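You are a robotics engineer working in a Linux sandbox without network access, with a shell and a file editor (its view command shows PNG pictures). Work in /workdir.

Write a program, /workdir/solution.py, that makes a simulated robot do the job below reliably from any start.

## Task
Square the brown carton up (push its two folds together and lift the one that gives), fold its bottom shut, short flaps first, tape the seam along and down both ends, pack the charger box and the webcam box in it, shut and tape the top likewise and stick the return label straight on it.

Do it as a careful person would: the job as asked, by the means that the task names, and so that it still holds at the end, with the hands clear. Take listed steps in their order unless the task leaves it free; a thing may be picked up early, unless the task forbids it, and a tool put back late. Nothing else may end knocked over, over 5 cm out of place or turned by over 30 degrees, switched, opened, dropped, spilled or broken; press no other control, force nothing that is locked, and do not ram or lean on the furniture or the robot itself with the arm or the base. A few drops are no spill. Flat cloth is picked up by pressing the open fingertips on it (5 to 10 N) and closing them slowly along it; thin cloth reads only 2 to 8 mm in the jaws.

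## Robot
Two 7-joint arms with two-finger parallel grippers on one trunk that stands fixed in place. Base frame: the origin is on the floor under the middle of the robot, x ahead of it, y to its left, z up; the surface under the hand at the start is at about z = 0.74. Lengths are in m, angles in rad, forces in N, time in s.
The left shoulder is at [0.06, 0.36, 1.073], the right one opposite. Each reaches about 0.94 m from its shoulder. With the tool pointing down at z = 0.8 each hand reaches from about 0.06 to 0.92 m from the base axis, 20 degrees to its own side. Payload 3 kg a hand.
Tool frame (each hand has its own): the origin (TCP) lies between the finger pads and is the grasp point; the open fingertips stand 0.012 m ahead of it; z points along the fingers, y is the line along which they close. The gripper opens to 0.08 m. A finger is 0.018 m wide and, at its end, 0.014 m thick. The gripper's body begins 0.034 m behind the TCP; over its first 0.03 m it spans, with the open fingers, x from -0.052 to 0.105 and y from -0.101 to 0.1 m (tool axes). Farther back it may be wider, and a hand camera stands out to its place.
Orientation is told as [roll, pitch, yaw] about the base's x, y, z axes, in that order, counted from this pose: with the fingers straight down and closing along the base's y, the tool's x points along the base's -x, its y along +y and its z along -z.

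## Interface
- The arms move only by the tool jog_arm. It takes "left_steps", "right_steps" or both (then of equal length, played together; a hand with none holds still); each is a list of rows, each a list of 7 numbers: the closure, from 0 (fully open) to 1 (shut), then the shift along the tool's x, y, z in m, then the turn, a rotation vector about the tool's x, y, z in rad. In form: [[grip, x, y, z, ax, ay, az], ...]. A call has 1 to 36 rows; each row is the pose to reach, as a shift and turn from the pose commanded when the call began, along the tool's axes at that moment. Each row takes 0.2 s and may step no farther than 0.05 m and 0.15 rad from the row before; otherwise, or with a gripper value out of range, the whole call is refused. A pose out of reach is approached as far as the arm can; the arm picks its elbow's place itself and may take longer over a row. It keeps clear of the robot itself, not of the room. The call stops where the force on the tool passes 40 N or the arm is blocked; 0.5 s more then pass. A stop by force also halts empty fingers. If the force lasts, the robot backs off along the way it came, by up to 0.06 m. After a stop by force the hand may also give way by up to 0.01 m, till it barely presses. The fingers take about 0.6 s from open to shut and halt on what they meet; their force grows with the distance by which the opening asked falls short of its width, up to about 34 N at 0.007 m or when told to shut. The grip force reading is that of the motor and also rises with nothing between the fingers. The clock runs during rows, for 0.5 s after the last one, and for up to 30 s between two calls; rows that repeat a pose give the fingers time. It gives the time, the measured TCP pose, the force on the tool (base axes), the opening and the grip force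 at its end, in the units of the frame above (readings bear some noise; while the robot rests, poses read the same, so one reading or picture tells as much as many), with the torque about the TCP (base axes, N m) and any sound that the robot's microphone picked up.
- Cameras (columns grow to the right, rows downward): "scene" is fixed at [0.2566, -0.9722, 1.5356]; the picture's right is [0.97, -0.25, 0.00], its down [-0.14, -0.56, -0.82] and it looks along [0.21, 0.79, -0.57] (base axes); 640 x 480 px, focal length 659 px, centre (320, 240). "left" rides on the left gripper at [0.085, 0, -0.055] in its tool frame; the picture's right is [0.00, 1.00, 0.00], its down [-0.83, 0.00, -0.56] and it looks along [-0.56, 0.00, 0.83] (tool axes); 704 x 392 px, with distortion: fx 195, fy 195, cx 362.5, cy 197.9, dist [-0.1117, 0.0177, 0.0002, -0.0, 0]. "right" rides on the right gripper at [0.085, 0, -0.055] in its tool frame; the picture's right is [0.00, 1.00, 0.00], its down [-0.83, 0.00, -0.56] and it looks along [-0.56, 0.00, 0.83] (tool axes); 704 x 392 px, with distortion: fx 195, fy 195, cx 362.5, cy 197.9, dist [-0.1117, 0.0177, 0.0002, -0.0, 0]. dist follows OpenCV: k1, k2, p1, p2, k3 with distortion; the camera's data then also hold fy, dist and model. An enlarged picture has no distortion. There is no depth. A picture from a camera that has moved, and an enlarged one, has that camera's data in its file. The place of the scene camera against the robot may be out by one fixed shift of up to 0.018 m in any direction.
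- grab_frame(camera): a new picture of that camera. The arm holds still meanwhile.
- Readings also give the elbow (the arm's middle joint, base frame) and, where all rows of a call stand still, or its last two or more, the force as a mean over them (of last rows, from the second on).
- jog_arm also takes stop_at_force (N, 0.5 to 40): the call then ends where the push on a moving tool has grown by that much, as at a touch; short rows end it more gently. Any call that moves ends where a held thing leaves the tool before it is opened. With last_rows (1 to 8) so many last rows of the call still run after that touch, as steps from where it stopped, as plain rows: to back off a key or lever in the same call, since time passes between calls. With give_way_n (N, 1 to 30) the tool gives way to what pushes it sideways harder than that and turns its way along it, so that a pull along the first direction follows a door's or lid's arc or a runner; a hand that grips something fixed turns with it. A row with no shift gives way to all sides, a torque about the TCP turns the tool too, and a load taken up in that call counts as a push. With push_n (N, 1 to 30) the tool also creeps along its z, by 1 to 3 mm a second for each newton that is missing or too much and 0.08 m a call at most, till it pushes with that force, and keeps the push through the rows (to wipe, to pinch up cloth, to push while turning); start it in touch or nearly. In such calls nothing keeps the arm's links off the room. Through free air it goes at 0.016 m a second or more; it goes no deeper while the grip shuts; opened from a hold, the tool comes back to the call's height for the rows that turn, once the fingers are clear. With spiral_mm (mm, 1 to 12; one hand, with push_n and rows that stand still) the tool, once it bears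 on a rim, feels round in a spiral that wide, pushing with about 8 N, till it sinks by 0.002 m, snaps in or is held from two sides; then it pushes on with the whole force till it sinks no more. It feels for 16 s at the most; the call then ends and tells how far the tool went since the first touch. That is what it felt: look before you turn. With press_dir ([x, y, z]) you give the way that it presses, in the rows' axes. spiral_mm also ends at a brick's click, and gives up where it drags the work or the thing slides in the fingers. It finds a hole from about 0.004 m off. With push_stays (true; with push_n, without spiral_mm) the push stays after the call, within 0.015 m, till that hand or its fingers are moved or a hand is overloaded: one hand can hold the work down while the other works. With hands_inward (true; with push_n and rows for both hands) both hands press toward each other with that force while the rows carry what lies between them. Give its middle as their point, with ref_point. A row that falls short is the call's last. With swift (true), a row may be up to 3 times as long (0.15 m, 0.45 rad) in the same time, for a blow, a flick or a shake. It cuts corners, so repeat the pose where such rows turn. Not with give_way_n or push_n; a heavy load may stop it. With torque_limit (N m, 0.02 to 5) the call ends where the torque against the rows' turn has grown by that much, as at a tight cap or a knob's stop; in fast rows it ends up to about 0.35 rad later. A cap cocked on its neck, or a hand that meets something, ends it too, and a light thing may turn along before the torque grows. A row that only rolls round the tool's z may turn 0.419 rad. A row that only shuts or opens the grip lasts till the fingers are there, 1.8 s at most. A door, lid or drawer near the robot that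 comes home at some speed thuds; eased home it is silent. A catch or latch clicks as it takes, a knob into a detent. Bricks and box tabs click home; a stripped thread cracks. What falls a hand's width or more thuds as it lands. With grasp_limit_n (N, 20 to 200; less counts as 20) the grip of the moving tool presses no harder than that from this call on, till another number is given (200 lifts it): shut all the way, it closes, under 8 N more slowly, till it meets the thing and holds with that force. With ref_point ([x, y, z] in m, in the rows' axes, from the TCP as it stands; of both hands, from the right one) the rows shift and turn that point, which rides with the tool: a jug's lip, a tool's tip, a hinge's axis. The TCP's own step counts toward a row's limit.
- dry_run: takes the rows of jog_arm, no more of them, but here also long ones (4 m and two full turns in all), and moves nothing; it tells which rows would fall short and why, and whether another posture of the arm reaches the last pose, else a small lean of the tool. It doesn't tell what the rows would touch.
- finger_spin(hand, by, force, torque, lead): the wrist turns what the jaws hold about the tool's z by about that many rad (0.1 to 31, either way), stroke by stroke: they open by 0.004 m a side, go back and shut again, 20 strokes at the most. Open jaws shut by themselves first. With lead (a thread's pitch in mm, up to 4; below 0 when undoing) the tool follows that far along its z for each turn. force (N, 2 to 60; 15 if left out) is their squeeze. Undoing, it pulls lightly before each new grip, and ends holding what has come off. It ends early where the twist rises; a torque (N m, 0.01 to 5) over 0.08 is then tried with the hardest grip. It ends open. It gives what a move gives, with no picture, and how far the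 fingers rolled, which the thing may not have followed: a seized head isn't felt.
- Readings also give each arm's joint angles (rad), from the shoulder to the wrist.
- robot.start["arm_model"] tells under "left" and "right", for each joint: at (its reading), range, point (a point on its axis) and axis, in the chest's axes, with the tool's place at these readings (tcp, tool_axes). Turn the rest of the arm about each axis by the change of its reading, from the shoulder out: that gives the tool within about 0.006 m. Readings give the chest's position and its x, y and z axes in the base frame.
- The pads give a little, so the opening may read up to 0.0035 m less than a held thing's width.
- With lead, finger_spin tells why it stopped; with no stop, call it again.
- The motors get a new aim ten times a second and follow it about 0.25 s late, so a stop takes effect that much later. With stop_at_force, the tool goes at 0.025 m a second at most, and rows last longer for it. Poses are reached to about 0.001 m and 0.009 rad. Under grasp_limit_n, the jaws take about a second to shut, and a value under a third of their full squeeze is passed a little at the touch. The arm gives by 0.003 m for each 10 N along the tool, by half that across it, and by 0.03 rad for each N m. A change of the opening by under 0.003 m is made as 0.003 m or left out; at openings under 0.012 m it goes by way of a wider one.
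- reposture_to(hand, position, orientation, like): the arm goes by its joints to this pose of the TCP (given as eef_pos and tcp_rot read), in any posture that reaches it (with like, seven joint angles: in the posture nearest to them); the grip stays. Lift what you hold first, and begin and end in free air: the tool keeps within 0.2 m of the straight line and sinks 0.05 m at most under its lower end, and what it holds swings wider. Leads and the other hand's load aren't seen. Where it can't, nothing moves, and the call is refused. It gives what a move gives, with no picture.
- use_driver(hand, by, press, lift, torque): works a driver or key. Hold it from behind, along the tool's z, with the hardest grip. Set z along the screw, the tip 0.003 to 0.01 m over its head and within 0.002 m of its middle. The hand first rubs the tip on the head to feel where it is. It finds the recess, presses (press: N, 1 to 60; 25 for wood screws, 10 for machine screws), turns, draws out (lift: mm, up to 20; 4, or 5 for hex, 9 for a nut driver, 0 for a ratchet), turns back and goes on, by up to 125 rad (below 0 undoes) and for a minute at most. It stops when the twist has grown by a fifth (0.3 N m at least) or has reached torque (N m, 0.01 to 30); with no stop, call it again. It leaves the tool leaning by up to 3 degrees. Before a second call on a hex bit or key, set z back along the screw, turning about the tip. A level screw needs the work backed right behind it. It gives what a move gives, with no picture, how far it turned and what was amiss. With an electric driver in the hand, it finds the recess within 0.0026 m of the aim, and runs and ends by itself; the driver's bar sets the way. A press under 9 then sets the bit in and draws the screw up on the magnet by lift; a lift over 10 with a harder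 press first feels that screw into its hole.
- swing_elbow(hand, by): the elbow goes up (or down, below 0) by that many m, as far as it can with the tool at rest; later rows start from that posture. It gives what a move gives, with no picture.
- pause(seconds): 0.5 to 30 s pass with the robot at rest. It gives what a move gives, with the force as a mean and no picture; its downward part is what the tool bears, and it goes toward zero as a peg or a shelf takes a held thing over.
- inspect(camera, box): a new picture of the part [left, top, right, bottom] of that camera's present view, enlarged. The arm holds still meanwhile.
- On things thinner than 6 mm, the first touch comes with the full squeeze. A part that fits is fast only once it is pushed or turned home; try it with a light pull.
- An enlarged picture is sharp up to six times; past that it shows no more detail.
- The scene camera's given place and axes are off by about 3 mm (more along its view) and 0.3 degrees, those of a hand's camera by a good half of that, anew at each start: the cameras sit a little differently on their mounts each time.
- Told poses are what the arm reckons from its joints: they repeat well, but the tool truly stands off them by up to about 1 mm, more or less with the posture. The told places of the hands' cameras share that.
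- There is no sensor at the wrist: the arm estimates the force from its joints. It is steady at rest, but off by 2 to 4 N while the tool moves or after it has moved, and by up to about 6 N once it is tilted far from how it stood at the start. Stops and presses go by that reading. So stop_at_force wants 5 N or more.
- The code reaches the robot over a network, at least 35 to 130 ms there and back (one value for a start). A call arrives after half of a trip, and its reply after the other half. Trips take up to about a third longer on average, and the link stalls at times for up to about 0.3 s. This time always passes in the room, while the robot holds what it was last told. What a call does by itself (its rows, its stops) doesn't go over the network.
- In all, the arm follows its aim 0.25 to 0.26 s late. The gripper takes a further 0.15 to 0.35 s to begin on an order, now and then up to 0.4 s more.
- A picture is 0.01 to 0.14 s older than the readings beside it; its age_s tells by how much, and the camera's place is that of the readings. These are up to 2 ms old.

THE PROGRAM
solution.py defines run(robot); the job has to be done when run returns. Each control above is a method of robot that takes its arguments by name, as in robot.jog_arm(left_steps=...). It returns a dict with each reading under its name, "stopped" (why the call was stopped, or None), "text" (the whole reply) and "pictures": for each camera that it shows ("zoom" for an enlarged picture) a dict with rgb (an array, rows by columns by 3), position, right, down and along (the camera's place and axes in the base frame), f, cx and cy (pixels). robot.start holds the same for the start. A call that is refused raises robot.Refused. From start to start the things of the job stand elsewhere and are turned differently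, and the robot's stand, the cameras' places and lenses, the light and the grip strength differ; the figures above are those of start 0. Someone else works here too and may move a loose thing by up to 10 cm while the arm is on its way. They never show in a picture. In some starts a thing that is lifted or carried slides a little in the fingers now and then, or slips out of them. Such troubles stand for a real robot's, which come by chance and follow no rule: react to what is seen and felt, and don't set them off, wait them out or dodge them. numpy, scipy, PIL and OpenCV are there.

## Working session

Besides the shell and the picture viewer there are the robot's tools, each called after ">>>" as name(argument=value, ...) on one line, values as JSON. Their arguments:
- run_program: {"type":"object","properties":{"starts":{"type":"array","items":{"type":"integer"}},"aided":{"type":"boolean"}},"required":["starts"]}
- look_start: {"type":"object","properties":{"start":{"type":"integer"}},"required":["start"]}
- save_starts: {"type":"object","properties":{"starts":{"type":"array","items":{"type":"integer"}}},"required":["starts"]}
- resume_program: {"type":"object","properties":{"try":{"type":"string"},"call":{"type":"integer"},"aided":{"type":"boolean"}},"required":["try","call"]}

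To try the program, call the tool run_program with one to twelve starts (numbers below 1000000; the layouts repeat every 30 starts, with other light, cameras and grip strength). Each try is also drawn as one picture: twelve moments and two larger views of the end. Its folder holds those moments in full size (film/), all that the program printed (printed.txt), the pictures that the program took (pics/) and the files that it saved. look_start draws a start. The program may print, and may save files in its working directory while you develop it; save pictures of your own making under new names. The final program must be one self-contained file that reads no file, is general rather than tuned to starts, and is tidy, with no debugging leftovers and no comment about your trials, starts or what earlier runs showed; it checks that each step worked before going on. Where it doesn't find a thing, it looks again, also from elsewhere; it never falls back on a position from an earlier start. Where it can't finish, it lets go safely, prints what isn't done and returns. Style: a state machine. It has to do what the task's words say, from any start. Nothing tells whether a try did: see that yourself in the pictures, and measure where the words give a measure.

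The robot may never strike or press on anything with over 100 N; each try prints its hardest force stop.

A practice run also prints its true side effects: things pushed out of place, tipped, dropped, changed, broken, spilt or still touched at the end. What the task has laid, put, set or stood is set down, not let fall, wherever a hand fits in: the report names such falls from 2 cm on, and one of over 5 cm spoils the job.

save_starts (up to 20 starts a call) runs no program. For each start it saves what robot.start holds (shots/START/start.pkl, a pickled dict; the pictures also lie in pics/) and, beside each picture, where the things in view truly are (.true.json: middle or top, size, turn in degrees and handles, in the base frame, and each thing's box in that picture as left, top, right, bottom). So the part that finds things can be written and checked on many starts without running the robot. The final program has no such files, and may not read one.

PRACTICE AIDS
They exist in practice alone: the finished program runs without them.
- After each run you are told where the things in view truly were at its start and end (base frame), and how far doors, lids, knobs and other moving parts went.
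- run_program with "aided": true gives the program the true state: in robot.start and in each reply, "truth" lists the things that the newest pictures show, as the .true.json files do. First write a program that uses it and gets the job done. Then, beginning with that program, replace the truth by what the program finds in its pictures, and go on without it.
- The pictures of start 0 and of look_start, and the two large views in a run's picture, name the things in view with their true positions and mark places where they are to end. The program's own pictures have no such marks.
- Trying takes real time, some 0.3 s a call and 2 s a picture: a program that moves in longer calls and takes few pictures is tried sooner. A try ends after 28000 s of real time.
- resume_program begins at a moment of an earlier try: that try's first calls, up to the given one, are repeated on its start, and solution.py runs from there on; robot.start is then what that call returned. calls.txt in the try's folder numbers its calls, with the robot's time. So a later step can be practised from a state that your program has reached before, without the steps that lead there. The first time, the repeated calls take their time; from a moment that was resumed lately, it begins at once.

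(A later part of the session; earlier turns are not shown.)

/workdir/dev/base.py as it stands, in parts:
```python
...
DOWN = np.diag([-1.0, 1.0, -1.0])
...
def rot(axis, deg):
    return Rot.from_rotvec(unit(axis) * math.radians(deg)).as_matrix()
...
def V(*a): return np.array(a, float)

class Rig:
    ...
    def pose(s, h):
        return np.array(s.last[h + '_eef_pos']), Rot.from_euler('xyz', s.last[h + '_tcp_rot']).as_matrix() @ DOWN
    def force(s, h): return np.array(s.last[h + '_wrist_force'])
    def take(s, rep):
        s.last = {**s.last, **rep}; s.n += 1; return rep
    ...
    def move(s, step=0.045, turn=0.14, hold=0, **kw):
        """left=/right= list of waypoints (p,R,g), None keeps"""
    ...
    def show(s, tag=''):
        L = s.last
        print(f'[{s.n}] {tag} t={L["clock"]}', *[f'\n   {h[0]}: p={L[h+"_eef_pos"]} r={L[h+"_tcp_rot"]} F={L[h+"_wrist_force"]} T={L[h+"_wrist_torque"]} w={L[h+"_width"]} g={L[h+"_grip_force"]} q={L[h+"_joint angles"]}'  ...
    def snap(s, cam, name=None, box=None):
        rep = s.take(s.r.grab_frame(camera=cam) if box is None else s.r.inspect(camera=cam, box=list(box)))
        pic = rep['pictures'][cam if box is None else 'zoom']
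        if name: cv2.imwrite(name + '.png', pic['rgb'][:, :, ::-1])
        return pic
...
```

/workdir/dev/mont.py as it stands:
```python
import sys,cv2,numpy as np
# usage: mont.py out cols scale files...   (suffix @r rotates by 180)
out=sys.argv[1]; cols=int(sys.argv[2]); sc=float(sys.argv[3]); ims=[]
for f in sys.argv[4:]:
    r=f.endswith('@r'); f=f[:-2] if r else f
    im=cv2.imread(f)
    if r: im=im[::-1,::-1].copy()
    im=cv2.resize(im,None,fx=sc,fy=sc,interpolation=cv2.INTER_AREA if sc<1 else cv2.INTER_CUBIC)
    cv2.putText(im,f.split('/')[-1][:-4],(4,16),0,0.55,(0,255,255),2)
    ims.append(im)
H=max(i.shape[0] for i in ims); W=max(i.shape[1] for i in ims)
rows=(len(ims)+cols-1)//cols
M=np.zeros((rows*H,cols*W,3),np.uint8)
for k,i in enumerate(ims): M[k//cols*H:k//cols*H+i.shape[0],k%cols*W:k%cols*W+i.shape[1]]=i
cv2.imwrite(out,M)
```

View /workdir/tmp/a.png

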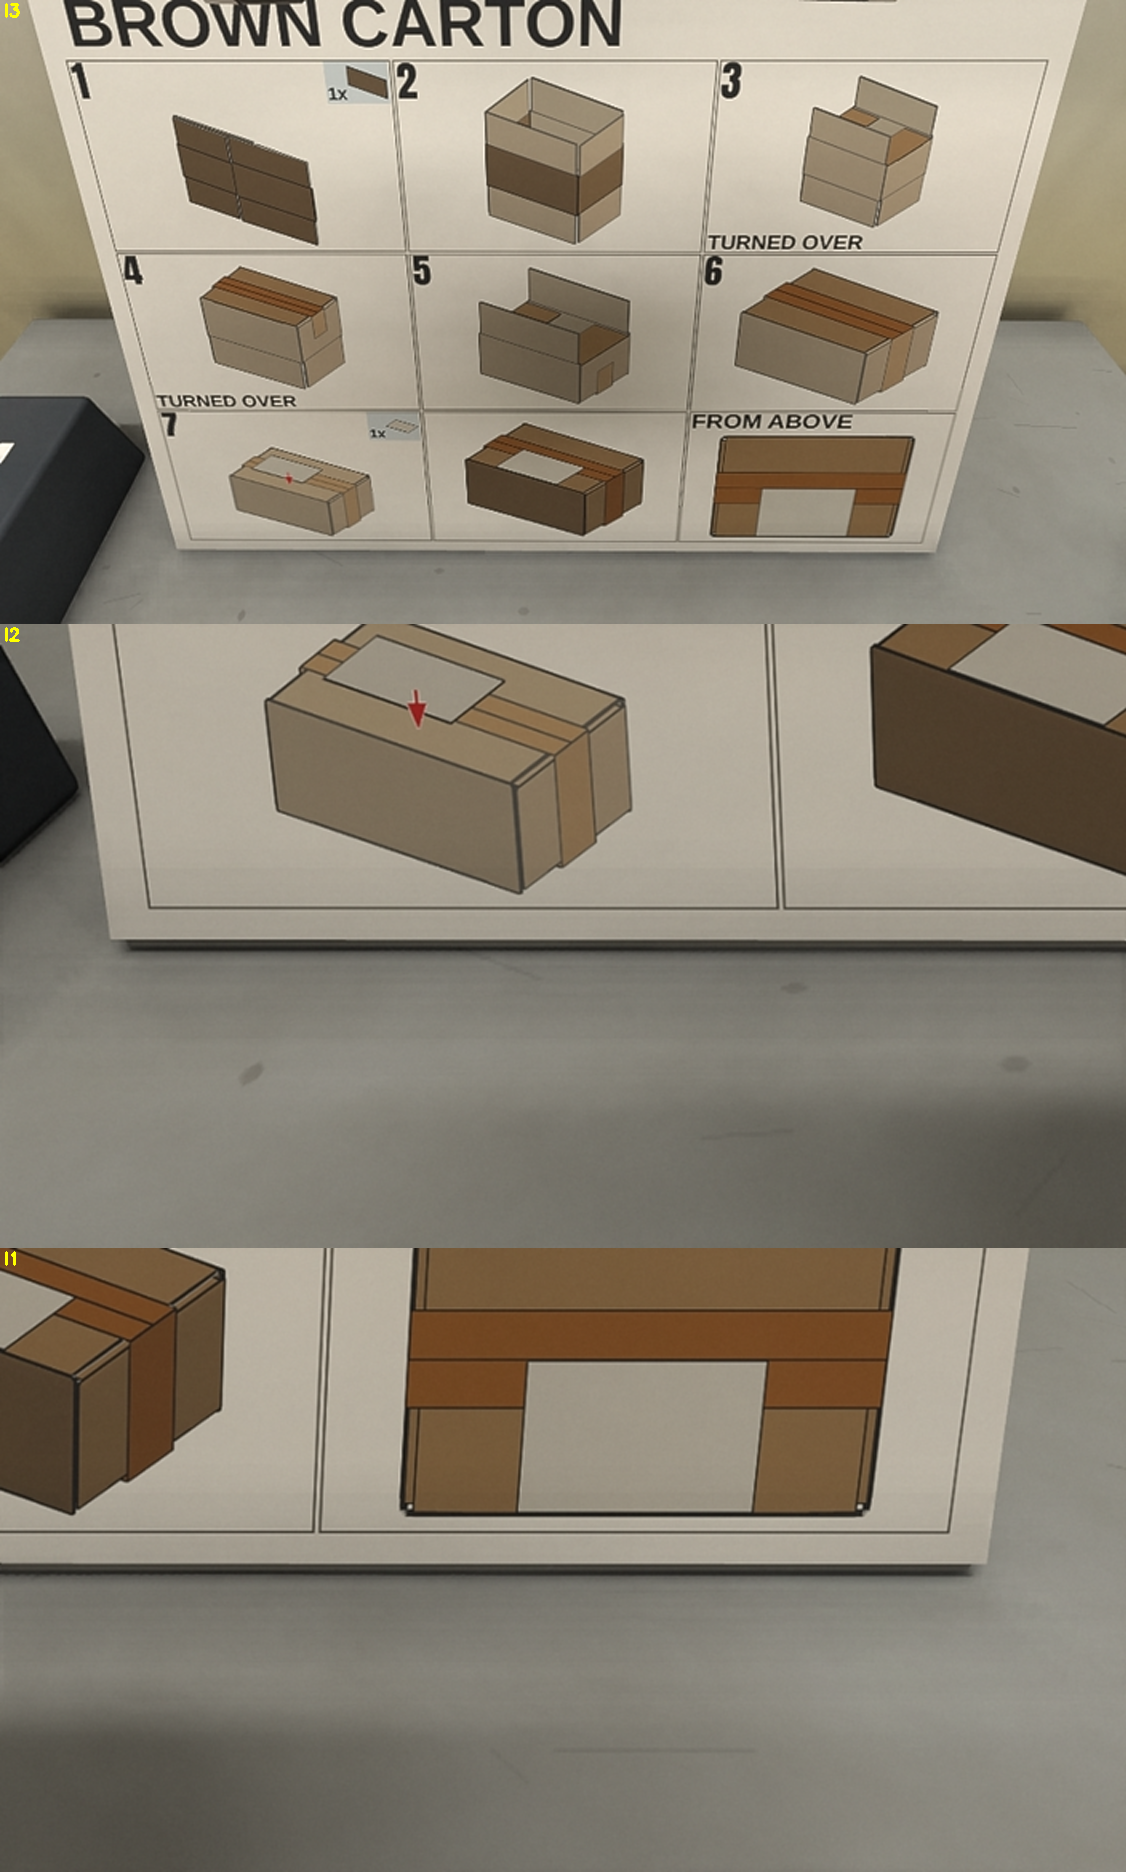

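View /workdir/tmp/b.png

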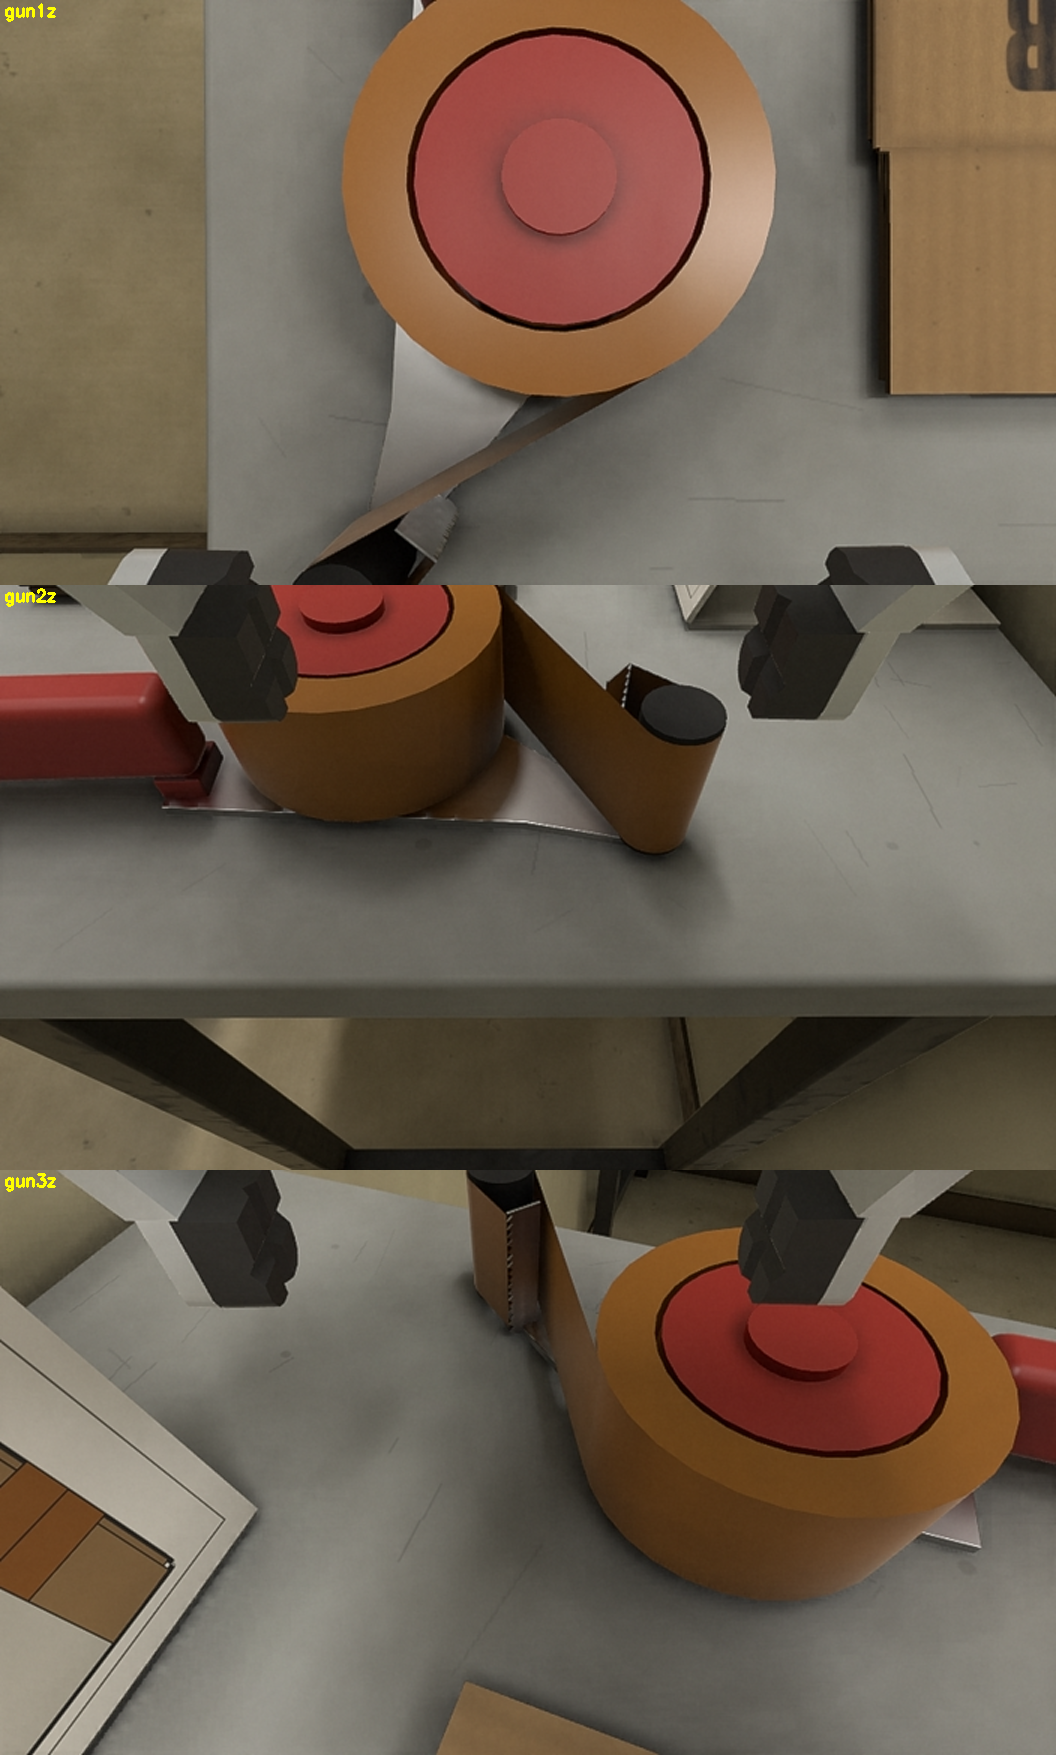

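```bash
cd /workdir
cd dev; cat >> base.py <<'E'
def things(rep): return {t['name'].replace('brown carton ','').replace('brown carton','front'): t for t in rep['truth']}
def state(g, tag, pic=True, cam='scene', extra=()):
    if pic: g.snap(cam, f'{g.n:03d}_{tag}')
    T = things(g.last); L = g.last
    ang = ' '.join(f"{''.join(w[0] for w in k.split())}={t['now']:.0f}" for k, t in sorted(T.items()) if 'now' in t)
    f = T.get('front', {})
    print(f"[{g.n}] {tag}: {f.get('centre')} y{f.get('yaw')} t{f.get('tilt')} {ang} | FL{L['left_wrist_force']} FR{L['right_wrist_force']}", *[(k, T[k]['centre'], T[k].get('yaw'), T[k].get('tilt')) for k in extra if k in T])
E
cat > e2.py <<'E'
def run(robot):
    g = Rig(robot)
    RL = rot(Z,-90)@DOWN
    RR = rot(X,15)@rot(Z,-90)@DOWN
    zt=0.74
    A=V(0.47,0.055,zt); B=V(0.47,-0.165,zt+0.003)
    def tip(p,R): return p-0.012*R[:,2]
    g.move(left=(V(0.47,0.075,0.9),RL,0.6), right=(V(0.47,-0.335,0.9),RR,0.6))
    g.move(left=(tip(V(0.47,0.072,zt+0.015),RL),), right=(tip(V(0.47,-0.332,zt+0.015),RR),))
    g.move(left=(tip(V(0.47,0.072,zt-0.003),RL),), stop_at_force=6); g.show('l down')
    g.move(left=(g.pose('left')[0]+V(0,0,0.0015),))
    g.move(right=(tip(V(0.47,-0.332,zt-0.003),RR),), stop_at_force=6); g.show('r down')
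    g.move(right=(g.pose('right')[0]+V(0,0,0.0015),))
    state(g,'down')
    p=g.cmd['right'][0]
    for k in range(1,9):
        g.move(right=(p+V(0,0.003*k,0),),hold=2); state(g,f'push{k} {g.last["right_eef_pos"]}',pic=False)
        if g.force('right')[1]<-10: break
    state(g,'pushed')
    p=g.cmd['right'][0]
    for th in (5,10,15,20,30,40,50,60):
        t=math.radians(th)
        g.move(right=(p+V(0,0.15*(1-math.cos(t)),0.15*math.sin(t)),),step=0.01); state(g,f'arc{th}',pic=th in(20,40,60))
    g.show()
E
cat base.py e2.py > ../solution.py
```

```text
(no output)
```

>>> run_program(starts=[16], aided=true)

```text
start 16: the program ran to its end; ended at 28 s after 27 calls; force stops 2, the hardest at 42 N; side effects: none; picture: runs/005_start16/film.png
truly, at the start (base frame, m): brown carton middle [0.47, -0.055, 0.742], turned -90.0 degrees; charger box middle [0.385, 0.165, 0.758], turned -86.0 degrees; brown carton inside top [0.425, -0.055, 0.818], turned -90.0 degrees; webcam box middle [0.491, 0.202, 0.76], turned 108.0 degrees; return label middle [0.65, 0.185, 0.815], turned -90.0 degrees; carton leaflet middle [0.759, -0.13, 0.882], turned -90.0 degrees; brown carton back top flap middle [0.559, -0.205, 0.751], turned to 0.0 degrees (shut 90.0, open 0.0); brown carton front top flap middle [0.559, -0.055, 0.742], turned to 0.0 degrees (shut 90.0, open 0.0); brown carton back wall middle [0.47, -0.205, 0.751], turned to 178.0 degrees (shut 90.0, open 0.0); brown carton left top flap middle [0.555, -0.02, 0.748], turned to 0.0 degrees (shut 90.0, open 0.0); label feeder middle [0.676, 0.185, 0.777], turned -90.0 degrees; brown carton right top flap middle [0.555, -0.24, 0.744], turned to -0.0 degrees (shut 90.0, open 0.0);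 brown carton left wall middle [0.47, -0.02, 0.748], turned to 2.0 degrees (shut 90.0, open 0.0); brown carton right wall middle [0.47, -0.24, 0.744], turned to 2.0 degrees (shut 90.0, open 0.0); brown carton back bottom flap middle [0.381, -0.205, 0.751], turned to 0.0 degrees (shut 90.0, open 0.0); brown carton front bottom flap middle [0.381, -0.055, 0.742], turned to 0.0 degrees (shut 90.0, open 0.0)
truly, at the end (base frame, m): brown carton middle [0.471, -0.035, 0.742], turned -90.0 degrees; charger box middle [0.385, 0.165, 0.758], turned -86.0 degrees; brown carton inside top [0.427, -0.035, 0.819], turned -90.0 degrees; webcam box middle [0.491, 0.202, 0.76], turned 108.0 degrees; return label middle [0.65, 0.185, 0.815], turned -90.0 degrees; brown carton left wall middle [0.471, 0.001, 0.748], turned to 2.0 degrees (shut 90.0, open 0.0); brown carton left bottom flap middle [0.386, 0.0, 0.748], turned to 0.1 degrees (shut 90.0, open 0.0); brown carton left top flap middle [0.556, 0.001, 0.748], turned to 0.1 degrees (shut 90.0, open 0.0); brown carton right wall middle [0.471, -0.22, 0.744], turned to 2.0 degrees (shut 90.0, open 0.0); brown carton back wall middle [0.471, -0.184, 0.751], turned to 178.0 degrees (shut 90.0, open 0.0); brown carton front bottom flap middle [0.382, -0.035, 0.742], turned to -0.1 degrees (shut 90.0, open 0.0); brown carton front top flap middle [0.56, -0.035, 0.742], turned to 0.0 degrees (shut 90.0, open 0.0); brown carton right bottom flap middle [0.386, -0.22, 0.744], turned to -0.2 degrees (shut 90.0, open 0.0); brown carton right top flap middle [0.556, -0.22, 0.744], turned to 0.0 degrees (shut 90.0, open 0.0); brown carton back bottom flap middle [0.382, -0.185, 0.751], turned to 0.3 degrees (shut 90.0, open 0.0); brown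 carton back top flap middle [0.56, -0.184, 0.751], turned to 0.3 degrees (shut 90.0, open 0.0)
truly, parts that move: brown carton back top flap turns from 90 (shut) to 0 (open) degrees: 0 at the start, 0 to 0.3 on the way, 0.3 at the end; brown carton front top flap turns from 90 (shut) to 0 (open) degrees: 0 at the start, 0 to 0 on the way, 0 at the end; brown carton back wall turns from 90 (shut) to 0 (open) degrees: 178 at the start, 178 to 178 on the way, 178 at the end; brown carton left top flap turns from 90 (shut) to 0 (open) degrees: 0 at the start, 0 to 0.1 on the way, 0.1 at the end; brown carton right top flap turns from 90 (shut) to 0 (open) degrees: -0 at the start, -0 to -0 on the way, 0 at the end; brown carton left wall turns from 90 (shut) to 0 (open) degrees: 2 at the start, 2 to 2.1 on the way, 2 at the end; brown carton right wall turns from 90 (shut) to 0 (open) degrees: 2 at the start, 2 to 2 on the way, 2 at the end; brown carton back bottom flap turns from 90 (shut) to 0 (open) degrees: 0 at the start, 0 to 0.3 on the way, 0.3 at the end
FR[0.2, 0.6, 0.2]
[12] push5 [0.4703, -0.32, 0.7552]: [0.47, -0.048, 0.742] y-90.0 t0 bbf=0 btf=0 bw=178 fbf=0 ftf=0 lbf=0 ltf=0 lw=2 rbf=-0 | FL[2.0, 0.6, -0.8] FR[-2.3, 1.9, -0.8]
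[13] push6 [0.4702, -0.3176, 0.7552]: [0.47, -0.046, 0.742] y-90.0 t0 bbf=0 btf=0 bw=178 fbf=0 ftf=0 lbf=0 ltf=0 lw=2 rbf=-0 | FL[1.8, 1.7, -0.9] FR[-1.2, -0.1, -0.7]
[14] push7 [0.4702, -0.3158, 0.7554]: [0.47, -0.044, 0.742] y-90.0 t0 bbf=0 btf=0 bw=178 fbf=0 ftf=0 lbf=0 ltf=0 lw=2 rbf=-0 | FL[1.8, 4.0, 1.0] FR[-0.8, -4.2, -0.2]
[15] push8 [0.4702, -0.3143, 0.7556]: [0.47, -0.043, 0.742] y-90.0 t0 bbf=0 btf=0 bw=178 fbf=0 ftf=0 lbf=0 ltf=0 lw=2 rbf=-0 | FL[1.6, 7.1, 1.1] FR[-0.5, -9.0, -1.4]
[16] pushed: [0.47, -0.043, 0.742] y-90.0 t0 bbf=0 btf=0 bw=178 fbf=0 ftf=0 lbf=0 ltf=0 lw=2 rbf=-0 | FL[1.6, 7.1, 1.1] FR[-0.5, -9.0, -1.4]
[17] arc5: [0.47, -0.043, 0.745] y-90.0 t2 bbf=0 btf=0 bw=178 fbf=0 ftf=0 lbf=0 ltf=0 lw=2 rbf=-0 | FL[1.6, 7.5, 1.1] FR[0.2, -7.3, -0.4]
[18] arc10: [0.47, -0.042, 0.749] y-90.0 t4 bbf=0 btf=0 bw=178 fbf=0 ftf=0 lbf=0 ltf=0 lw=2 rbf=-0 | FL[2.1, 8.7, 0.7] FR[0.9, -9.5, 0.0]
[19] arc15: [0.47, -0.041, 0.753] y-90.0 t6 bbf=0 btf=0 bw=178 fbf=0 ftf=0 lbf=0 ltf=0 lw=2 rbf=-0 | FL[1.4, 10.3, 1.9] FR[-0.5, -12.9, -0.3]
[21] arc20: [0.47, -0.039, 0.757] y-90.0 t8 bbf=0 btf=0 bw=178 fbf=0 ftf=0 lbf=0 ltf=0 lw=2 rbf=-0 | FL[2.1, 14.0, 1.2] FR[-0.6, -15.2, 1.1]
[22] arc30: [0.471, -0.035, 0.765] y-90.0 t12 bbf=0 btf=0 bw=178 fbf=0 ftf=0 lbf=0 ltf=0 lw=2 rbf=-0 | FL[0.6, 22.6, 3.8] FR[0.6, -23.8, 3.9]
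STOPPED 23 stopped in row 3 (right hand): the force on the tool passed its limit at 42 N (the readings are from after the stop); the commanded pose is now the measured one
[24] arc40: [0.471, -0.035, 0.742] y-90.0 t0 bbf=0 bw=178 fbf=-0 ftf=0 lbf=0 ltf=0 lw=2 rbf=-0 rtf=0 rw=2 | FL[1.5, 0.6, -1.8] FR[-0.5, 0.7, 0.8]
[25] arc50: [0.471, -0.035, 0.742] y-90.0 t0 bbf=0 btf=0 bw=178 fbf=-0 ftf=0 lbf=0 ltf=0 lw=2 rbf=-0 rtf=0 rw=2 | FL[1.1, 0.2, -1.9] FR[-1.2, 0.7, 0.9]
[27] arc60: [0.471, -0.035, 0.742] y-90.0 t0 bbf=0 btf=0 bw=178 fbf=-0 ftf=0 lbf=0 ltf=0 lw=2 rbf=-0 rtf=0 rw=2 | FL[0.9, 0.2, -2.1] FR[-1.0, 1.9, -2.1]
[27]  t=28.1 
   l: p=[0.4707, 0.0851, 0.7534] r=[-0.004, 0.017, -1.567] F=[0.9, 0.2, -2.1] T=[0.02, 0.28, -0.02] w=0.0324 g=0.0 q=[0.442, 0.513, 0.115, 2.354, -0.243, 0.297, -0.792] 
   r: p=[0.4706, -0.2366, 0.8868] r=[0.0, 0.249, -1.579] F=[-1.0, 1.9, -2.1] T=[-0.09, -0.09, -0.11] w=0.0318 g=0.1 q=[0.302, -0.007, -0.033, 2.651, 0.532, 0.487, 1.377]
```

```bash
cd /workdir/dev; cat > e2.py <<'E'
def run(robot):
    g = Rig(robot)
    zt=0.74
    def tip(p,R): return p-0.012*R[:,2]
    def lw():
        T=things(g.last); return f"{T['left wall']['now']:.1f}/t{T['front']['tilt']}/{g.force('right')[1]:.0f}"
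    g.snap('scene')
    first=True
    for (ll,lr,hl,hr,lift) in [(0,0,0.001,0.001,'right'),(0,0,0.001,0.001,'left'),(10,-10,0.001,0.001,'right'),(-10,10,0.001,0.001,'left'),(0,0,0.001,0.009,'right'),(-10,-10,0.001,0.001,'right')]:
        RL = rot(X,-ll)@rot(Z,-90)@DOWN
        RR = rot(X,lr)@rot(Z,-90)@DOWN
        yA=things(g.last)['front']['centre'][1]+0.11; yC=yA-0.37
        if first: g.move(left=(V(0.47,yA+0.02,0.9),RL,0.6), right=(V(0.47,yC-0.02,0.9),RR,0.6)); first=False
        zl=zt+hl+0.009*abs(math.sin(math.radians(ll)))+0.001; zr=zt+hr+0.009*abs(math.sin(math.radians(lr)))+0.001
        g.move(left=[(tip(V(0.47,yA+0.014,zl+0.02),RL),RL),(tip(V(0.47,yA+0.014,zl),RL),)], right=[(tip(V(0.47,yC-0.014,zr+0.02),RR),RR),(tip(V(0.47,yC-0.014,zr),RR),)])
        out=[]
        for k in range(1,14):
            g.move(right=(g.cmd['right'][0]+V(0,0.002,0),),left=(g.cmd['left'][0]-V(0,0.002,0),)); out.append(lw())
            if g.force('right')[1]<-27: break
        out.append('lift')
        for k in range(3):
            g.move(**{lift:(g.cmd[lift][0]+V(0,0,0.004),)}); out.append(lw())
        print((ll,lr,hl,hr,lift),' '.join(out[-9:]), g.last['left_eef_pos'], g.last['right_eef_pos'])
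        g.move(**{lift:(g.cmd[lift][0]-V(0,0,0.012),)})
        g.move(right=(g.cmd['right'][0]-V(0,0.002*k+0.016,0),),left=(g.cmd['left'][0]+V(0,0.002*k+0.016,0),))
        g.move(right=(g.cmd['right'][0]+V(0,0,0.02),),left=(g.cmd['left'][0]+V(0,0,0.02),))
    g.move(right=(V(0.42,-0.33,0.775),DOWN,0),step=0.03)
    g.snap('right','fold',[352,130,492,210])
E
cat base.py e2.py > ../solution.py
```

```text
(no output)
```

>>> run_program(starts=[16], aided=true)

```text
start 16: the program ran to its end; ended at 84 s after 97 calls; force stops 1, the hardest at 40 N; side effects: none; picture: runs/006_start16/film.png
truly, at the start (base frame, m): brown carton middle [0.47, -0.055, 0.742], turned -90.0 degrees; charger box middle [0.385, 0.165, 0.758], turned -86.0 degrees; brown carton inside top [0.425, -0.055, 0.818], turned -90.0 degrees; webcam box middle [0.491, 0.202, 0.76], turned 108.0 degrees; return label middle [0.65, 0.185, 0.815], turned -90.0 degrees; carton leaflet middle [0.759, -0.13, 0.882], turned -90.0 degrees; brown carton back top flap middle [0.559, -0.205, 0.751], turned to 0.0 degrees (shut 90.0, open 0.0); brown carton front top flap middle [0.559, -0.055, 0.742], turned to 0.0 degrees (shut 90.0, open 0.0); brown carton back wall middle [0.47, -0.205, 0.751], turned to 178.0 degrees (shut 90.0, open 0.0); brown carton left top flap middle [0.555, -0.02, 0.748], turned to 0.0 degrees (shut 90.0, open 0.0); label feeder middle [0.676, 0.185, 0.777], turned -90.0 degrees; brown carton right top flap middle [0.555, -0.24, 0.744], turned to -0.0 degrees (shut 90.0, open 0.0); brown carton left wall middle [0.47, -0.02, 0.748], turned to 2.0 degrees (shut 90.0, open 0.0); brown carton right wall middle [0.47, -0.24, 0.744], turned to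 2.0 degrees (shut 90.0, open 0.0); brown carton back bottom flap middle [0.381, -0.205, 0.751], turned to 0.0 degrees (shut 90.0, open 0.0); brown carton front bottom flap middle [0.381, -0.055, 0.742], turned to 0.0 degrees (shut 90.0, open 0.0)
truly, at the end (base frame, m): brown carton middle [0.47, -0.051, 0.742], turned -90.0 degrees; charger box middle [0.385, 0.165, 0.758], turned -86.0 degrees; brown carton inside top [0.425, -0.051, 0.818], turned -90.0 degrees; webcam box middle [0.491, 0.202, 0.76], turned 108.0 degrees; return label middle [0.65, 0.185, 0.815], turned -90.0 degrees; brown carton left wall middle [0.469, -0.016, 0.748], turned to 2.0 degrees (shut 90.0, open 0.0); brown carton right bottom flap middle [0.386, -0.236, 0.744], turned to -0.0 degrees (shut 90.0, open 0.0); brown carton right wall middle [0.471, -0.236, 0.744], turned to 2.0 degrees (shut 90.0, open 0.0); brown carton left top flap middle [0.554, -0.015, 0.748], turned to -0.1 degrees (shut 90.0, open 0.0); brown carton left bottom flap middle [0.385, -0.016, 0.748], turned to 0.0 degrees (shut 90.0, open 0.0); brown carton back bottom flap middle [0.382, -0.201, 0.751], turned to 0.0 degrees (shut 90.0, open 0.0); brown carton back wall middle [0.47, -0.201, 0.751], turned to 178.0 degrees (shut 90.0, open 0.0); red tape gun middle [0.503, -0.427, 0.769], turned 2.0 degrees; brown carton front top flap middle [0.558, -0.05, 0.742], turned to 0.2 degrees (shut 90.0, open 0.0); brown carton front bottom flap middle [0.381, -0.051, 0.742], turned to 0.1 degrees (shut 90.0, open 0.0); brown carton right top flap middle [0.556, -0.235, 0.744], turned to 0.1 degrees (shut 90.0, open 0.0)
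truly, parts that move: brown carton back top flap turns from 90 (shut) to 0 (open) degrees: 0 at the start, 0 to 0 on the way, 0 at the end; brown carton front top flap turns from 90 (shut) to 0 (open) degrees: 0 at the start, 0 to 0.2 on the way, 0.2 at the end; brown carton back wall turns from 90 (shut) to 0 (open) degrees: 178 at the start, 173.1 to 178 on the way, 178 at the end; brown carton left top flap turns from 90 (shut) to 0 (open) degrees: 0 at the start, -0.1 to 0 on the way, -0.1 at the end; brown carton right top flap turns from 90 (shut) to 0 (open) degrees: -0 at the start, -0 to 0.1 on the way, 0.1 at the end; brown carton left wall turns from 90 (shut) to 0 (open) degrees: 2 at the start, 2 to 6.9 on the way, 2 at the end; brown carton right wall turns from 90 (shut) to 0 (open) degrees: 2 at the start, 2 to 6.9 on the way, 2 at the end; brown carton back bottom flap turns from 90 (shut) to 0 (open) degrees: 0 at the start, 0 to 0 on the way, 0 at the end
(0, 0, 0.001, 0.001, 'right') 2.0/t0/-7 2.0/t0/-12 2.0/t0/-17 2.0/t0/-23 2.0/t0/-29 lift 3.1/t0/-27 4.8/t0/-28 6.6/t0/-27 [0.4705, 0.0636, 0.7544] [0.4699, -0.3219, 0.7664]
(0, 0, 0.001, 0.001, 'left') 2.0/t0/-6 2.0/t0/-12 2.0/t0/-16 2.0/t0/-22 2.0/t0/-28 lift 2.1/t0/-26 3.1/t1/-26 4.0/t2/-26 [0.4707, 0.0652, 0.7627] [0.4696, -0.3209, 0.7537]
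(10, -10, 0.001, 0.001, 'right') 2.0/t0/-8 2.0/t0/-13 2.0/t0/-17 2.0/t0/-23 2.0/t0/-28 lift 2.0/t0/-27 2.0/t1/-27 2.1/t2/-27 [0.4705, 0.0677, 0.7551] [0.4689, -0.3189, 0.7654]
(-10, 10, 0.001, 0.001, 'left') 2.0/t0/-10 2.0/t0/-16 2.0/t0/-20 2.0/t0/-26 2.0/t0/-32 lift 2.0/t0/-31 2.0/t0/-30 2.0/t1/-31 [0.4712, 0.0662, 0.7637] [0.4705, -0.3198, 0.7557]
STOPPED 61 stopped in row 1 (left hand): the force on the tool passed its limit at 40 N (the readings are from after the stop); the commanded pose is now the measured one
(0, 0, 0.001, 0.009, 'right') 2.0/t0/-10 2.0/t0/-10 2.0/t0/-17 2.0/t0/-22 2.0/t0/-28 lift 3.5/t0/-31 5.2/t0/-27 6.9/t0/-26 [0.4705, 0.064, 0.7538] [0.4701, -0.3209, 0.7748]
(-10, -10, 0.001, 0.001, 'right') 2.0/t0/-7 2.0/t0/-13 2.0/t0/-18 2.0/t0/-24 2.0/t0/-29 lift 2.0/t0/-29 2.1/t1/-29 2.1/t2/-28 [0.471, 0.0661, 0.7548] [0.4689, -0.3178, 0.7656]
```

```bash
cd /workdir/dev; cat > e2.py <<'E'
def run(robot):
    g = Rig(robot)
    zt=0.74
    def tip(p,R): return p-0.012*R[:,2]
    def lw():
        T=things(g.last); return f"{T['left wall']['now']:.1f}/t{T['front']['tilt']}/{g.force('right')[1]:.0f},{g.force('right')[2]:.0f}"
    RL = rot(Z,-90)@DOWN
    RR = rot(Z,-90)@DOWN
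    yA=0.055; yC=yA-0.37
    g.move(left=(V(0.47,yA+0.02,0.9),RL,0.6), right=(V(0.47,yC-0.02,0.9),RR,0.6))
    zl=zr=zt+0.002
    g.move(left=[(tip(V(0.47,yA+0.014,zl+0.02),RL),RL),(tip(V(0.47,yA+0.014,zl),RL),)], right=[(tip(V(0.47,yC-0.014,zr+0.02),RR),RR),(tip(V(0.47,yC-0.014,zr),RR),)])
    g.move(right=(g.cmd['right'][0]+V(0,0.008,0),),left=(g.cmd['left'][0]-V(0,0.008,0),),step=0.004)
    for k in range(1,14):
        g.move(right=(g.cmd['right'][0]+V(0,0.001,0),),left=(g.cmd['left'][0]-V(0,0.001,0),))
        if g.force('right')[1]<-24: break
    g.show()
    p=g.cmd['right'][0]; pl=g.cmd['left'][0]
    for th in (4,6,9,12,16,20,25,30,35,40,45,50,55,60):
        t=math.radians(th); rel=0.005*min(1,max(0,(th-6)/20))
        g.move(right=(p+V(0,0.15*(1-math.cos(t))-rel,0.15*math.sin(t)-0.005),),left=(pl+V(0,rel,0),),step=0.006); print(th,lw(),end='; ')
        if th in (30,60): state(g,f'arc{th}')
    g.show()
    for k in range(6):
        g.move(right=(g.cmd['right'][0]-V(0,0.01,0),)); print(lw(),end='; ')
    state(g,'rel')
    g.take(robot.pause(seconds=10))
    state(g,'rel2',pic=False)
E
cat base.py e2.py > ../solution.py
```

```text
(no output)
```

>>> run_program(starts=[16], aided=true)

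```text
start 16: the program ran to its end; ended at 42 s after 34 calls; force stops 0; side effects: none; picture: runs/007_start16/film.png
truly, at the start (base frame, m): brown carton middle [0.47, -0.055, 0.742], turned -90.0 degrees; charger box middle [0.385, 0.165, 0.758], turned -86.0 degrees; brown carton inside top [0.425, -0.055, 0.818], turned -90.0 degrees; webcam box middle [0.491, 0.202, 0.76], turned 108.0 degrees; return label middle [0.65, 0.185, 0.815], turned -90.0 degrees; carton leaflet middle [0.759, -0.13, 0.882], turned -90.0 degrees; brown carton back top flap middle [0.559, -0.205, 0.751], turned to 0.0 degrees (shut 90.0, open 0.0); brown carton front top flap middle [0.559, -0.055, 0.742], turned to 0.0 degrees (shut 90.0, open 0.0); brown carton back wall middle [0.47, -0.205, 0.751], turned to 178.0 degrees (shut 90.0, open 0.0); brown carton left top flap middle [0.555, -0.02, 0.748], turned to 0.0 degrees (shut 90.0, open 0.0); label feeder middle [0.676, 0.185, 0.777], turned -90.0 degrees; brown carton right top flap middle [0.555, -0.24, 0.744], turned to -0.0 degrees (shut 90.0, open 0.0); brown carton left wall middle [0.47, -0.02, 0.748], turned to 2.0 degrees (shut 90.0, open 0.0); brown carton right wall middle [0.47, -0.24, 0.744], turned to 2.0 degrees (shut 90.0, open 0.0); brown carton back bottom flap middle [0.381, -0.205, 0.751], turned to 0.0 degrees (shut 90.0, open 0.0); brown carton front bottom flap middle [0.381, -0.055, 0.742], turned to 0.0 degrees (shut 90.0, open 0.0)
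truly, at the end (base frame, m): brown carton middle [0.469, -0.061, 0.742], turned -90.0 degrees; charger box middle [0.385, 0.165, 0.758], turned -86.0 degrees; brown carton inside top [0.425, -0.061, 0.818], turned -90.0 degrees; webcam box middle [0.491, 0.202, 0.76], turned 108.0 degrees; return label middle [0.65, 0.185, 0.815], turned -90.0 degrees; brown carton left wall middle [0.47, -0.021, 0.77], turned to 19.0 degrees (shut 90.0, open 0.0); brown carton left bottom flap middle [0.385, -0.021, 0.77], turned to 0.0 degrees (shut 90.0, open 0.0); brown carton left top flap middle [0.554, -0.021, 0.77], turned to 0.0 degrees (shut 90.0, open 0.0); brown carton right wall middle [0.469, -0.243, 0.766], turned to 19.0 degrees (shut 90.0, open 0.0); brown carton back wall middle [0.469, -0.203, 0.795], turned to 161.0 degrees (shut 90.0, open 0.0); brown carton front bottom flap middle [0.381, -0.061, 0.742], turned to 0.1 degrees (shut 90.0, open 0.0); brown carton front top flap middle [0.558, -0.061, 0.742], turned to 0.0 degrees (shut 90.0, open 0.0); brown carton right top flap middle [0.554, -0.242, 0.766], turned to -0.0 degrees (shut 90.0, open 0.0); brown carton right bottom flap middle [0.384, -0.242, 0.766], turned to -0.0 degrees (shut 90.0, open 0.0); brown carton back top flap middle [0.558, -0.203, 0.795], turned to 0.0 degrees (shut 90.0, open 0.0); brown carton back bottom flap middle [0.38, -0.203, 0.795], turned to 0.0 degrees (shut 90.0, open 0.0)
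truly, parts that move: brown carton back top flap turns from 90 (shut) to 0 (open) degrees: 0 at the start, 0 to 0 on the way, 0 at the end; brown carton front top flap turns from 90 (shut) to 0 (open) degrees: 0 at the start, 0 to 0.1 on the way, 0 at the end; brown carton back wall turns from 90 (shut) to 0 (open) degrees: 178 at the start, 115.4 to 178 on the way, 161 at the end; brown carton left top flap turns from 90 (shut) to 0 (open) degrees: 0 at the start, 0 to 0 on the way, 0 at the end; brown carton right top flap turns from 90 (shut) to 0 (open) degrees: -0 at the start, -0 to -0 on the way, -0 at the end; brown carton left wall turns from 90 (shut) to 0 (open) degrees: 2 at the start, 2 to 64.6 on the way, 19 at the end; brown carton right wall turns from 90 (shut) to 0 (open) degrees: 2 at the start, 2 to 64.6 on the way, 19 at the end; brown carton back bottom flap turns from 90 (shut) to 0 (open) degrees: 0 at the start, 0 to 0 on the way, 0 at the end
[10]  t=11.0 
   l: p=[0.4707, 0.0639, 0.7537] r=[-0.007, 0.014, -1.569] F=[0.1, 24.6, 5.7] T=[0.39, 0.53, -0.08] w=0.0324 g=0.1 q=[0.468, 0.532, 0.126, 2.314, -0.229, 0.319, -0.775] 
   r: p=[0.4698, -0.3226, 0.7543] r=[-0.002, -0.005, -1.575] F=[0.2, -25.6, 1.3] T=[-0.2, -0.2, 0.28] w=0.0319 g=0.4 q=[0.147, 0.394, -0.037, 2.63, 0.068, 0.119, 1.618]
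4 3.8/t0/-24,1; 6 6.2/t0/-25,2; 9 9.3/t0/-25,2; 12 12.3/t0/-20,2; 16 16.1/t0/-19,4; 20 20.6/t0/-16,4; 25 25.5/t0/-14,3; 30 30.7/t0/-14,5; [19] arc30: [0.47, -0.054, 0.742] y-90.0 t0 bbf=0 bw=149 fbf=0 ftf=0 lbf=0 ltf=0 lw=31 rbf=-0 rtf=-0 rw=31 | FL[2.9, 14.3, -0.3] FR[0.7, -13.7, 4.9]
35 36.0/t0/-13,7; 40 41.4/t0/-12,8; 45 47.8/t0/-7,6; 50 53.4/t0/-10,3; 55 58.7/t0/-14,2; 60 64.6/t0/-17,5; [26] arc60: [0.471, -0.063, 0.742] y-90.0 t0 bbf=0 btf=0 bw=115 fbf=0 ftf=0 lbf=0 ltf=0 lw=65 rbf=-0 rtf=-0 rw=65 | FL[-0.5, 24.2, 9.6] FR[-0.1, -16.7, 5.4]
[26]  t=26.2 
   l: p=[0.4717, 0.0674, 0.7577] r=[0.002, -0.047, -1.566] F=[-0.5, 24.2, 9.6] T=[-1.63, 0.19, -0.04] w=0.0324 g=0.1 q=[0.396, 0.522, 0.176, 2.347, -0.192, 0.258, -0.829] 
   r: p=[0.4704, -0.249, 0.8801] r=[-0.003, 0.0, -1.576] F=[-0.1, -16.7, 5.4] T=[-0.19, -0.05, -0.02] w=0.0318 g=0.0 q=[0.288, 0.01, -0.024, 2.644, 0.002, 0.49, 1.838]
62.8/t0/-8,2; 57.8/t1/-5,2; 49.4/t4/-2,2; 39.7/t7/1,1; 19.0/t0/2,0; 19.0/t0/2,2; [33] rel: [0.469, -0.061, 0.742] y-90.0 t0 bbf=0 btf=0 bw=161 fbf=0 ftf=0 lbf=0 ltf=0 lw=19 rbf=-0 rtf=-0 rw=19 | FL[1.6, -1.2, -2.2] FR[0.4, 2.4, 2.5]
[34] rel2: [0.469, -0.061, 0.742] y-90.0 t0 bbf=0 btf=0 bw=161 fbf=0 ftf=0 lbf=0 ltf=0 lw=19 rbf=-0 rtf=-0 rw=19 | FL[1.5, -1.3, -2.2] FR[0.5, 2.4, 2.6]
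```

```bash
cd /workdir; R=runs/007_start16; python3 dev/mont.py tmp/a.png 3 1 $R/0*.png
```

```text
(no output)
```

View /workdir/tmp/a.png

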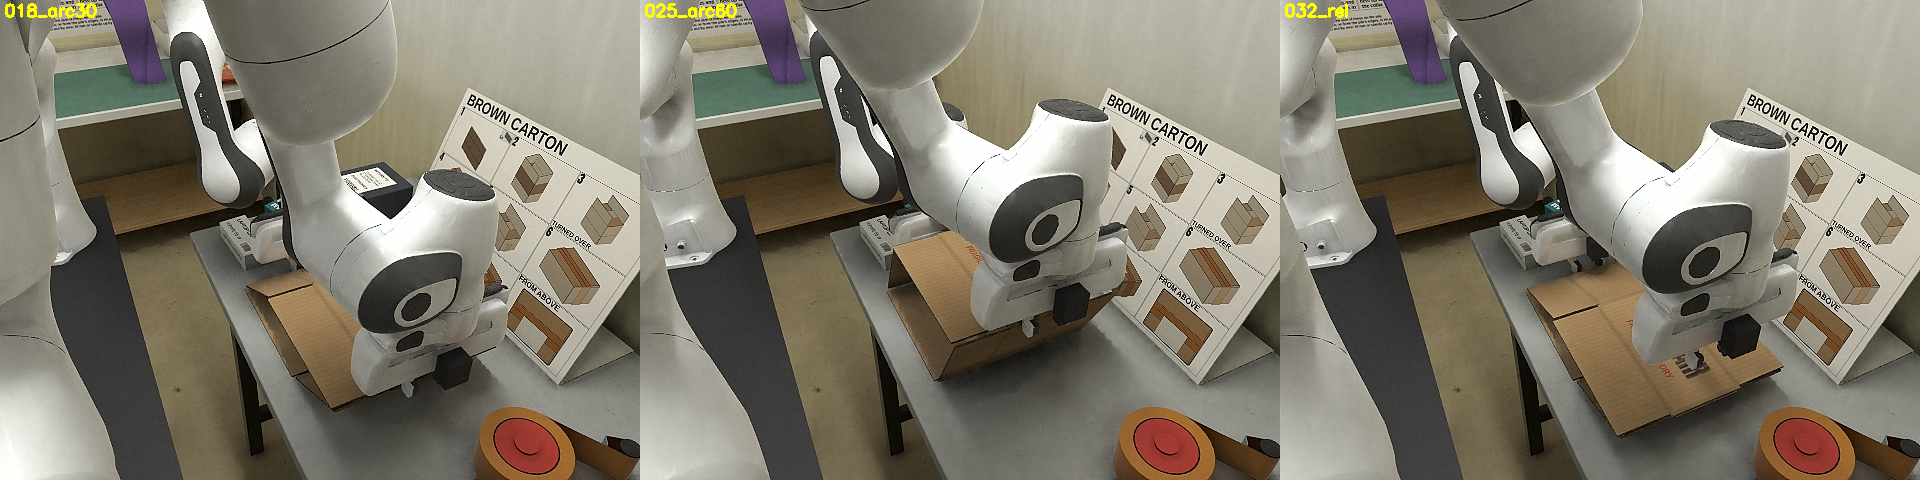

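```bash
cd /workdir; R=runs/007_start16; python3 -c "
import cv2
im=cv2.imread('$R/025_arc60.png'); cv2.imwrite('tmp/a.png',cv2.resize(im[80:400,200:540],None,fx=3,fy=3,interpolation=cv2.INTER_CUBIC))"; ls $R/pics; cat $R/pics/000_scene.json; cat runs/004_start16/pics/*_right.json | tail -c 300
```

```text
000_left.json
000_left.png
000_right.json
000_right.png
000_scene.json
000_scene.png
022_scene.json
022_scene.png
030_scene.json
030_scene.png
037_scene.json
037_scene.png
{"position": [0.1554, -0.6491, 1.3734], "right": [0.9047, -0.426, 0.0], "down": [-0.2506, -0.5321, -0.8087], "along": [0.3445, 0.7317, -0.5882], "f": 538.5, "cx": 320.0, "cy": 240.0, "age_s": 0.128}radial", "age_s": 0.114}{"position": [0.5706, -0.2805, 0.9059], "right": [0.9402, 0.3405, -0.0024], "down": [0.2829, -0.7774, 0.5619], "along": [0.1895, -0.529, -0.8272], "f": 195.0, "cx": 362.5, "cy": 197.9, "fy": 195.0, "dist": [-0.1117, 0.0177, 0.0002, -0.0, 0], "model": "radial", "age_s": 0.132}
```

View /workdir/tmp/a.png

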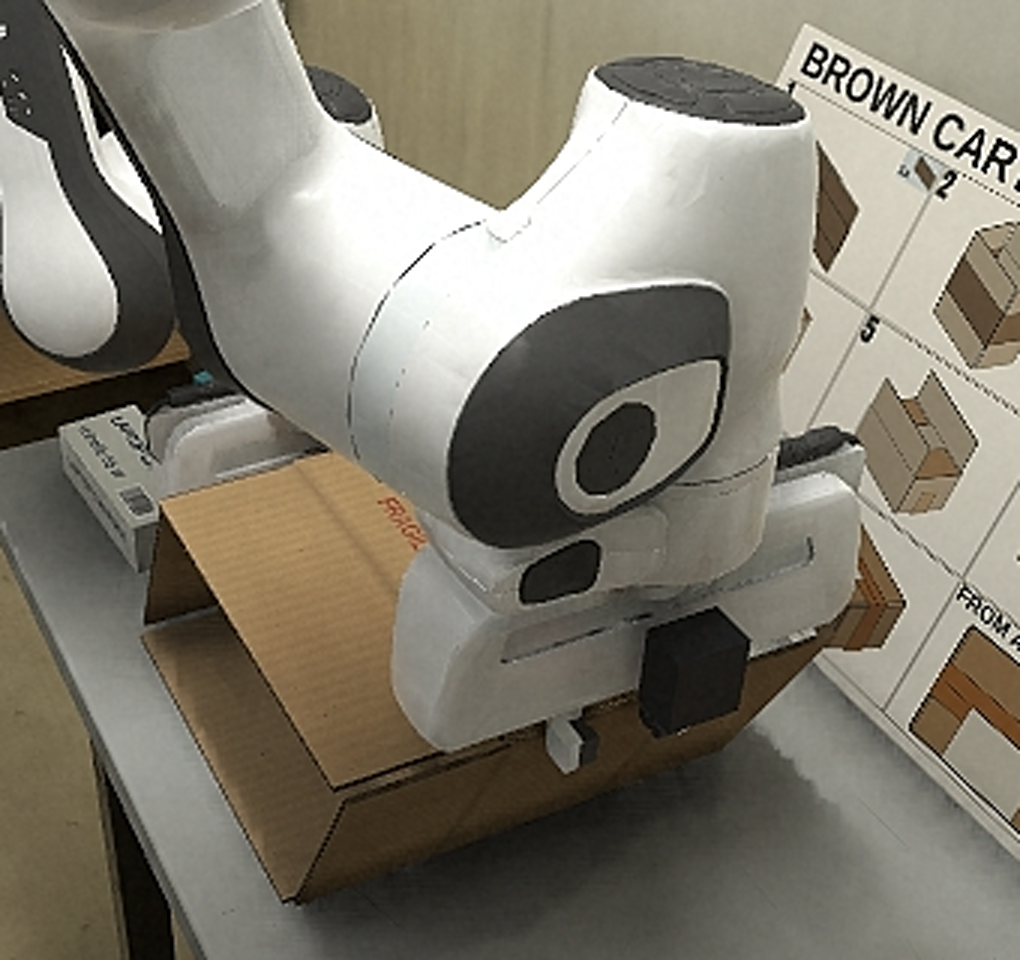

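```bash
cd /workdir; ls runs/004_start16/film runs/007_start16/film; python3 dev/mont.py tmp/a.png 3 1 $(ls runs/004_start16/film/*.png | sed -n '1p;12p') $(ls runs/007_start16/film/*.png | sed -n '3p'); sed -n 1,12p solution.py | head -0; grep -n "RR =" runs/007_start16/solution.py
```

```text
runs/004_start16/film:
00_0s.png
01_0s.png
02_8s.png
03_8s.png
04_8s.png
05_8s.png
06_18s.png
07_18s.png
08_18s.png
09_18s.png
10_18s.png
11_18s.png

runs/007_start16/film:
00_0s.png
01_5s.png
02_11s.png
03_11s.png
04_17s.png
05_19s.png
06_25s.png
07_26s.png
08_31s.png
09_31s.png
10_42s.png
11_42s.png
96:    RR = rot(Z,-90)@DOWN
```

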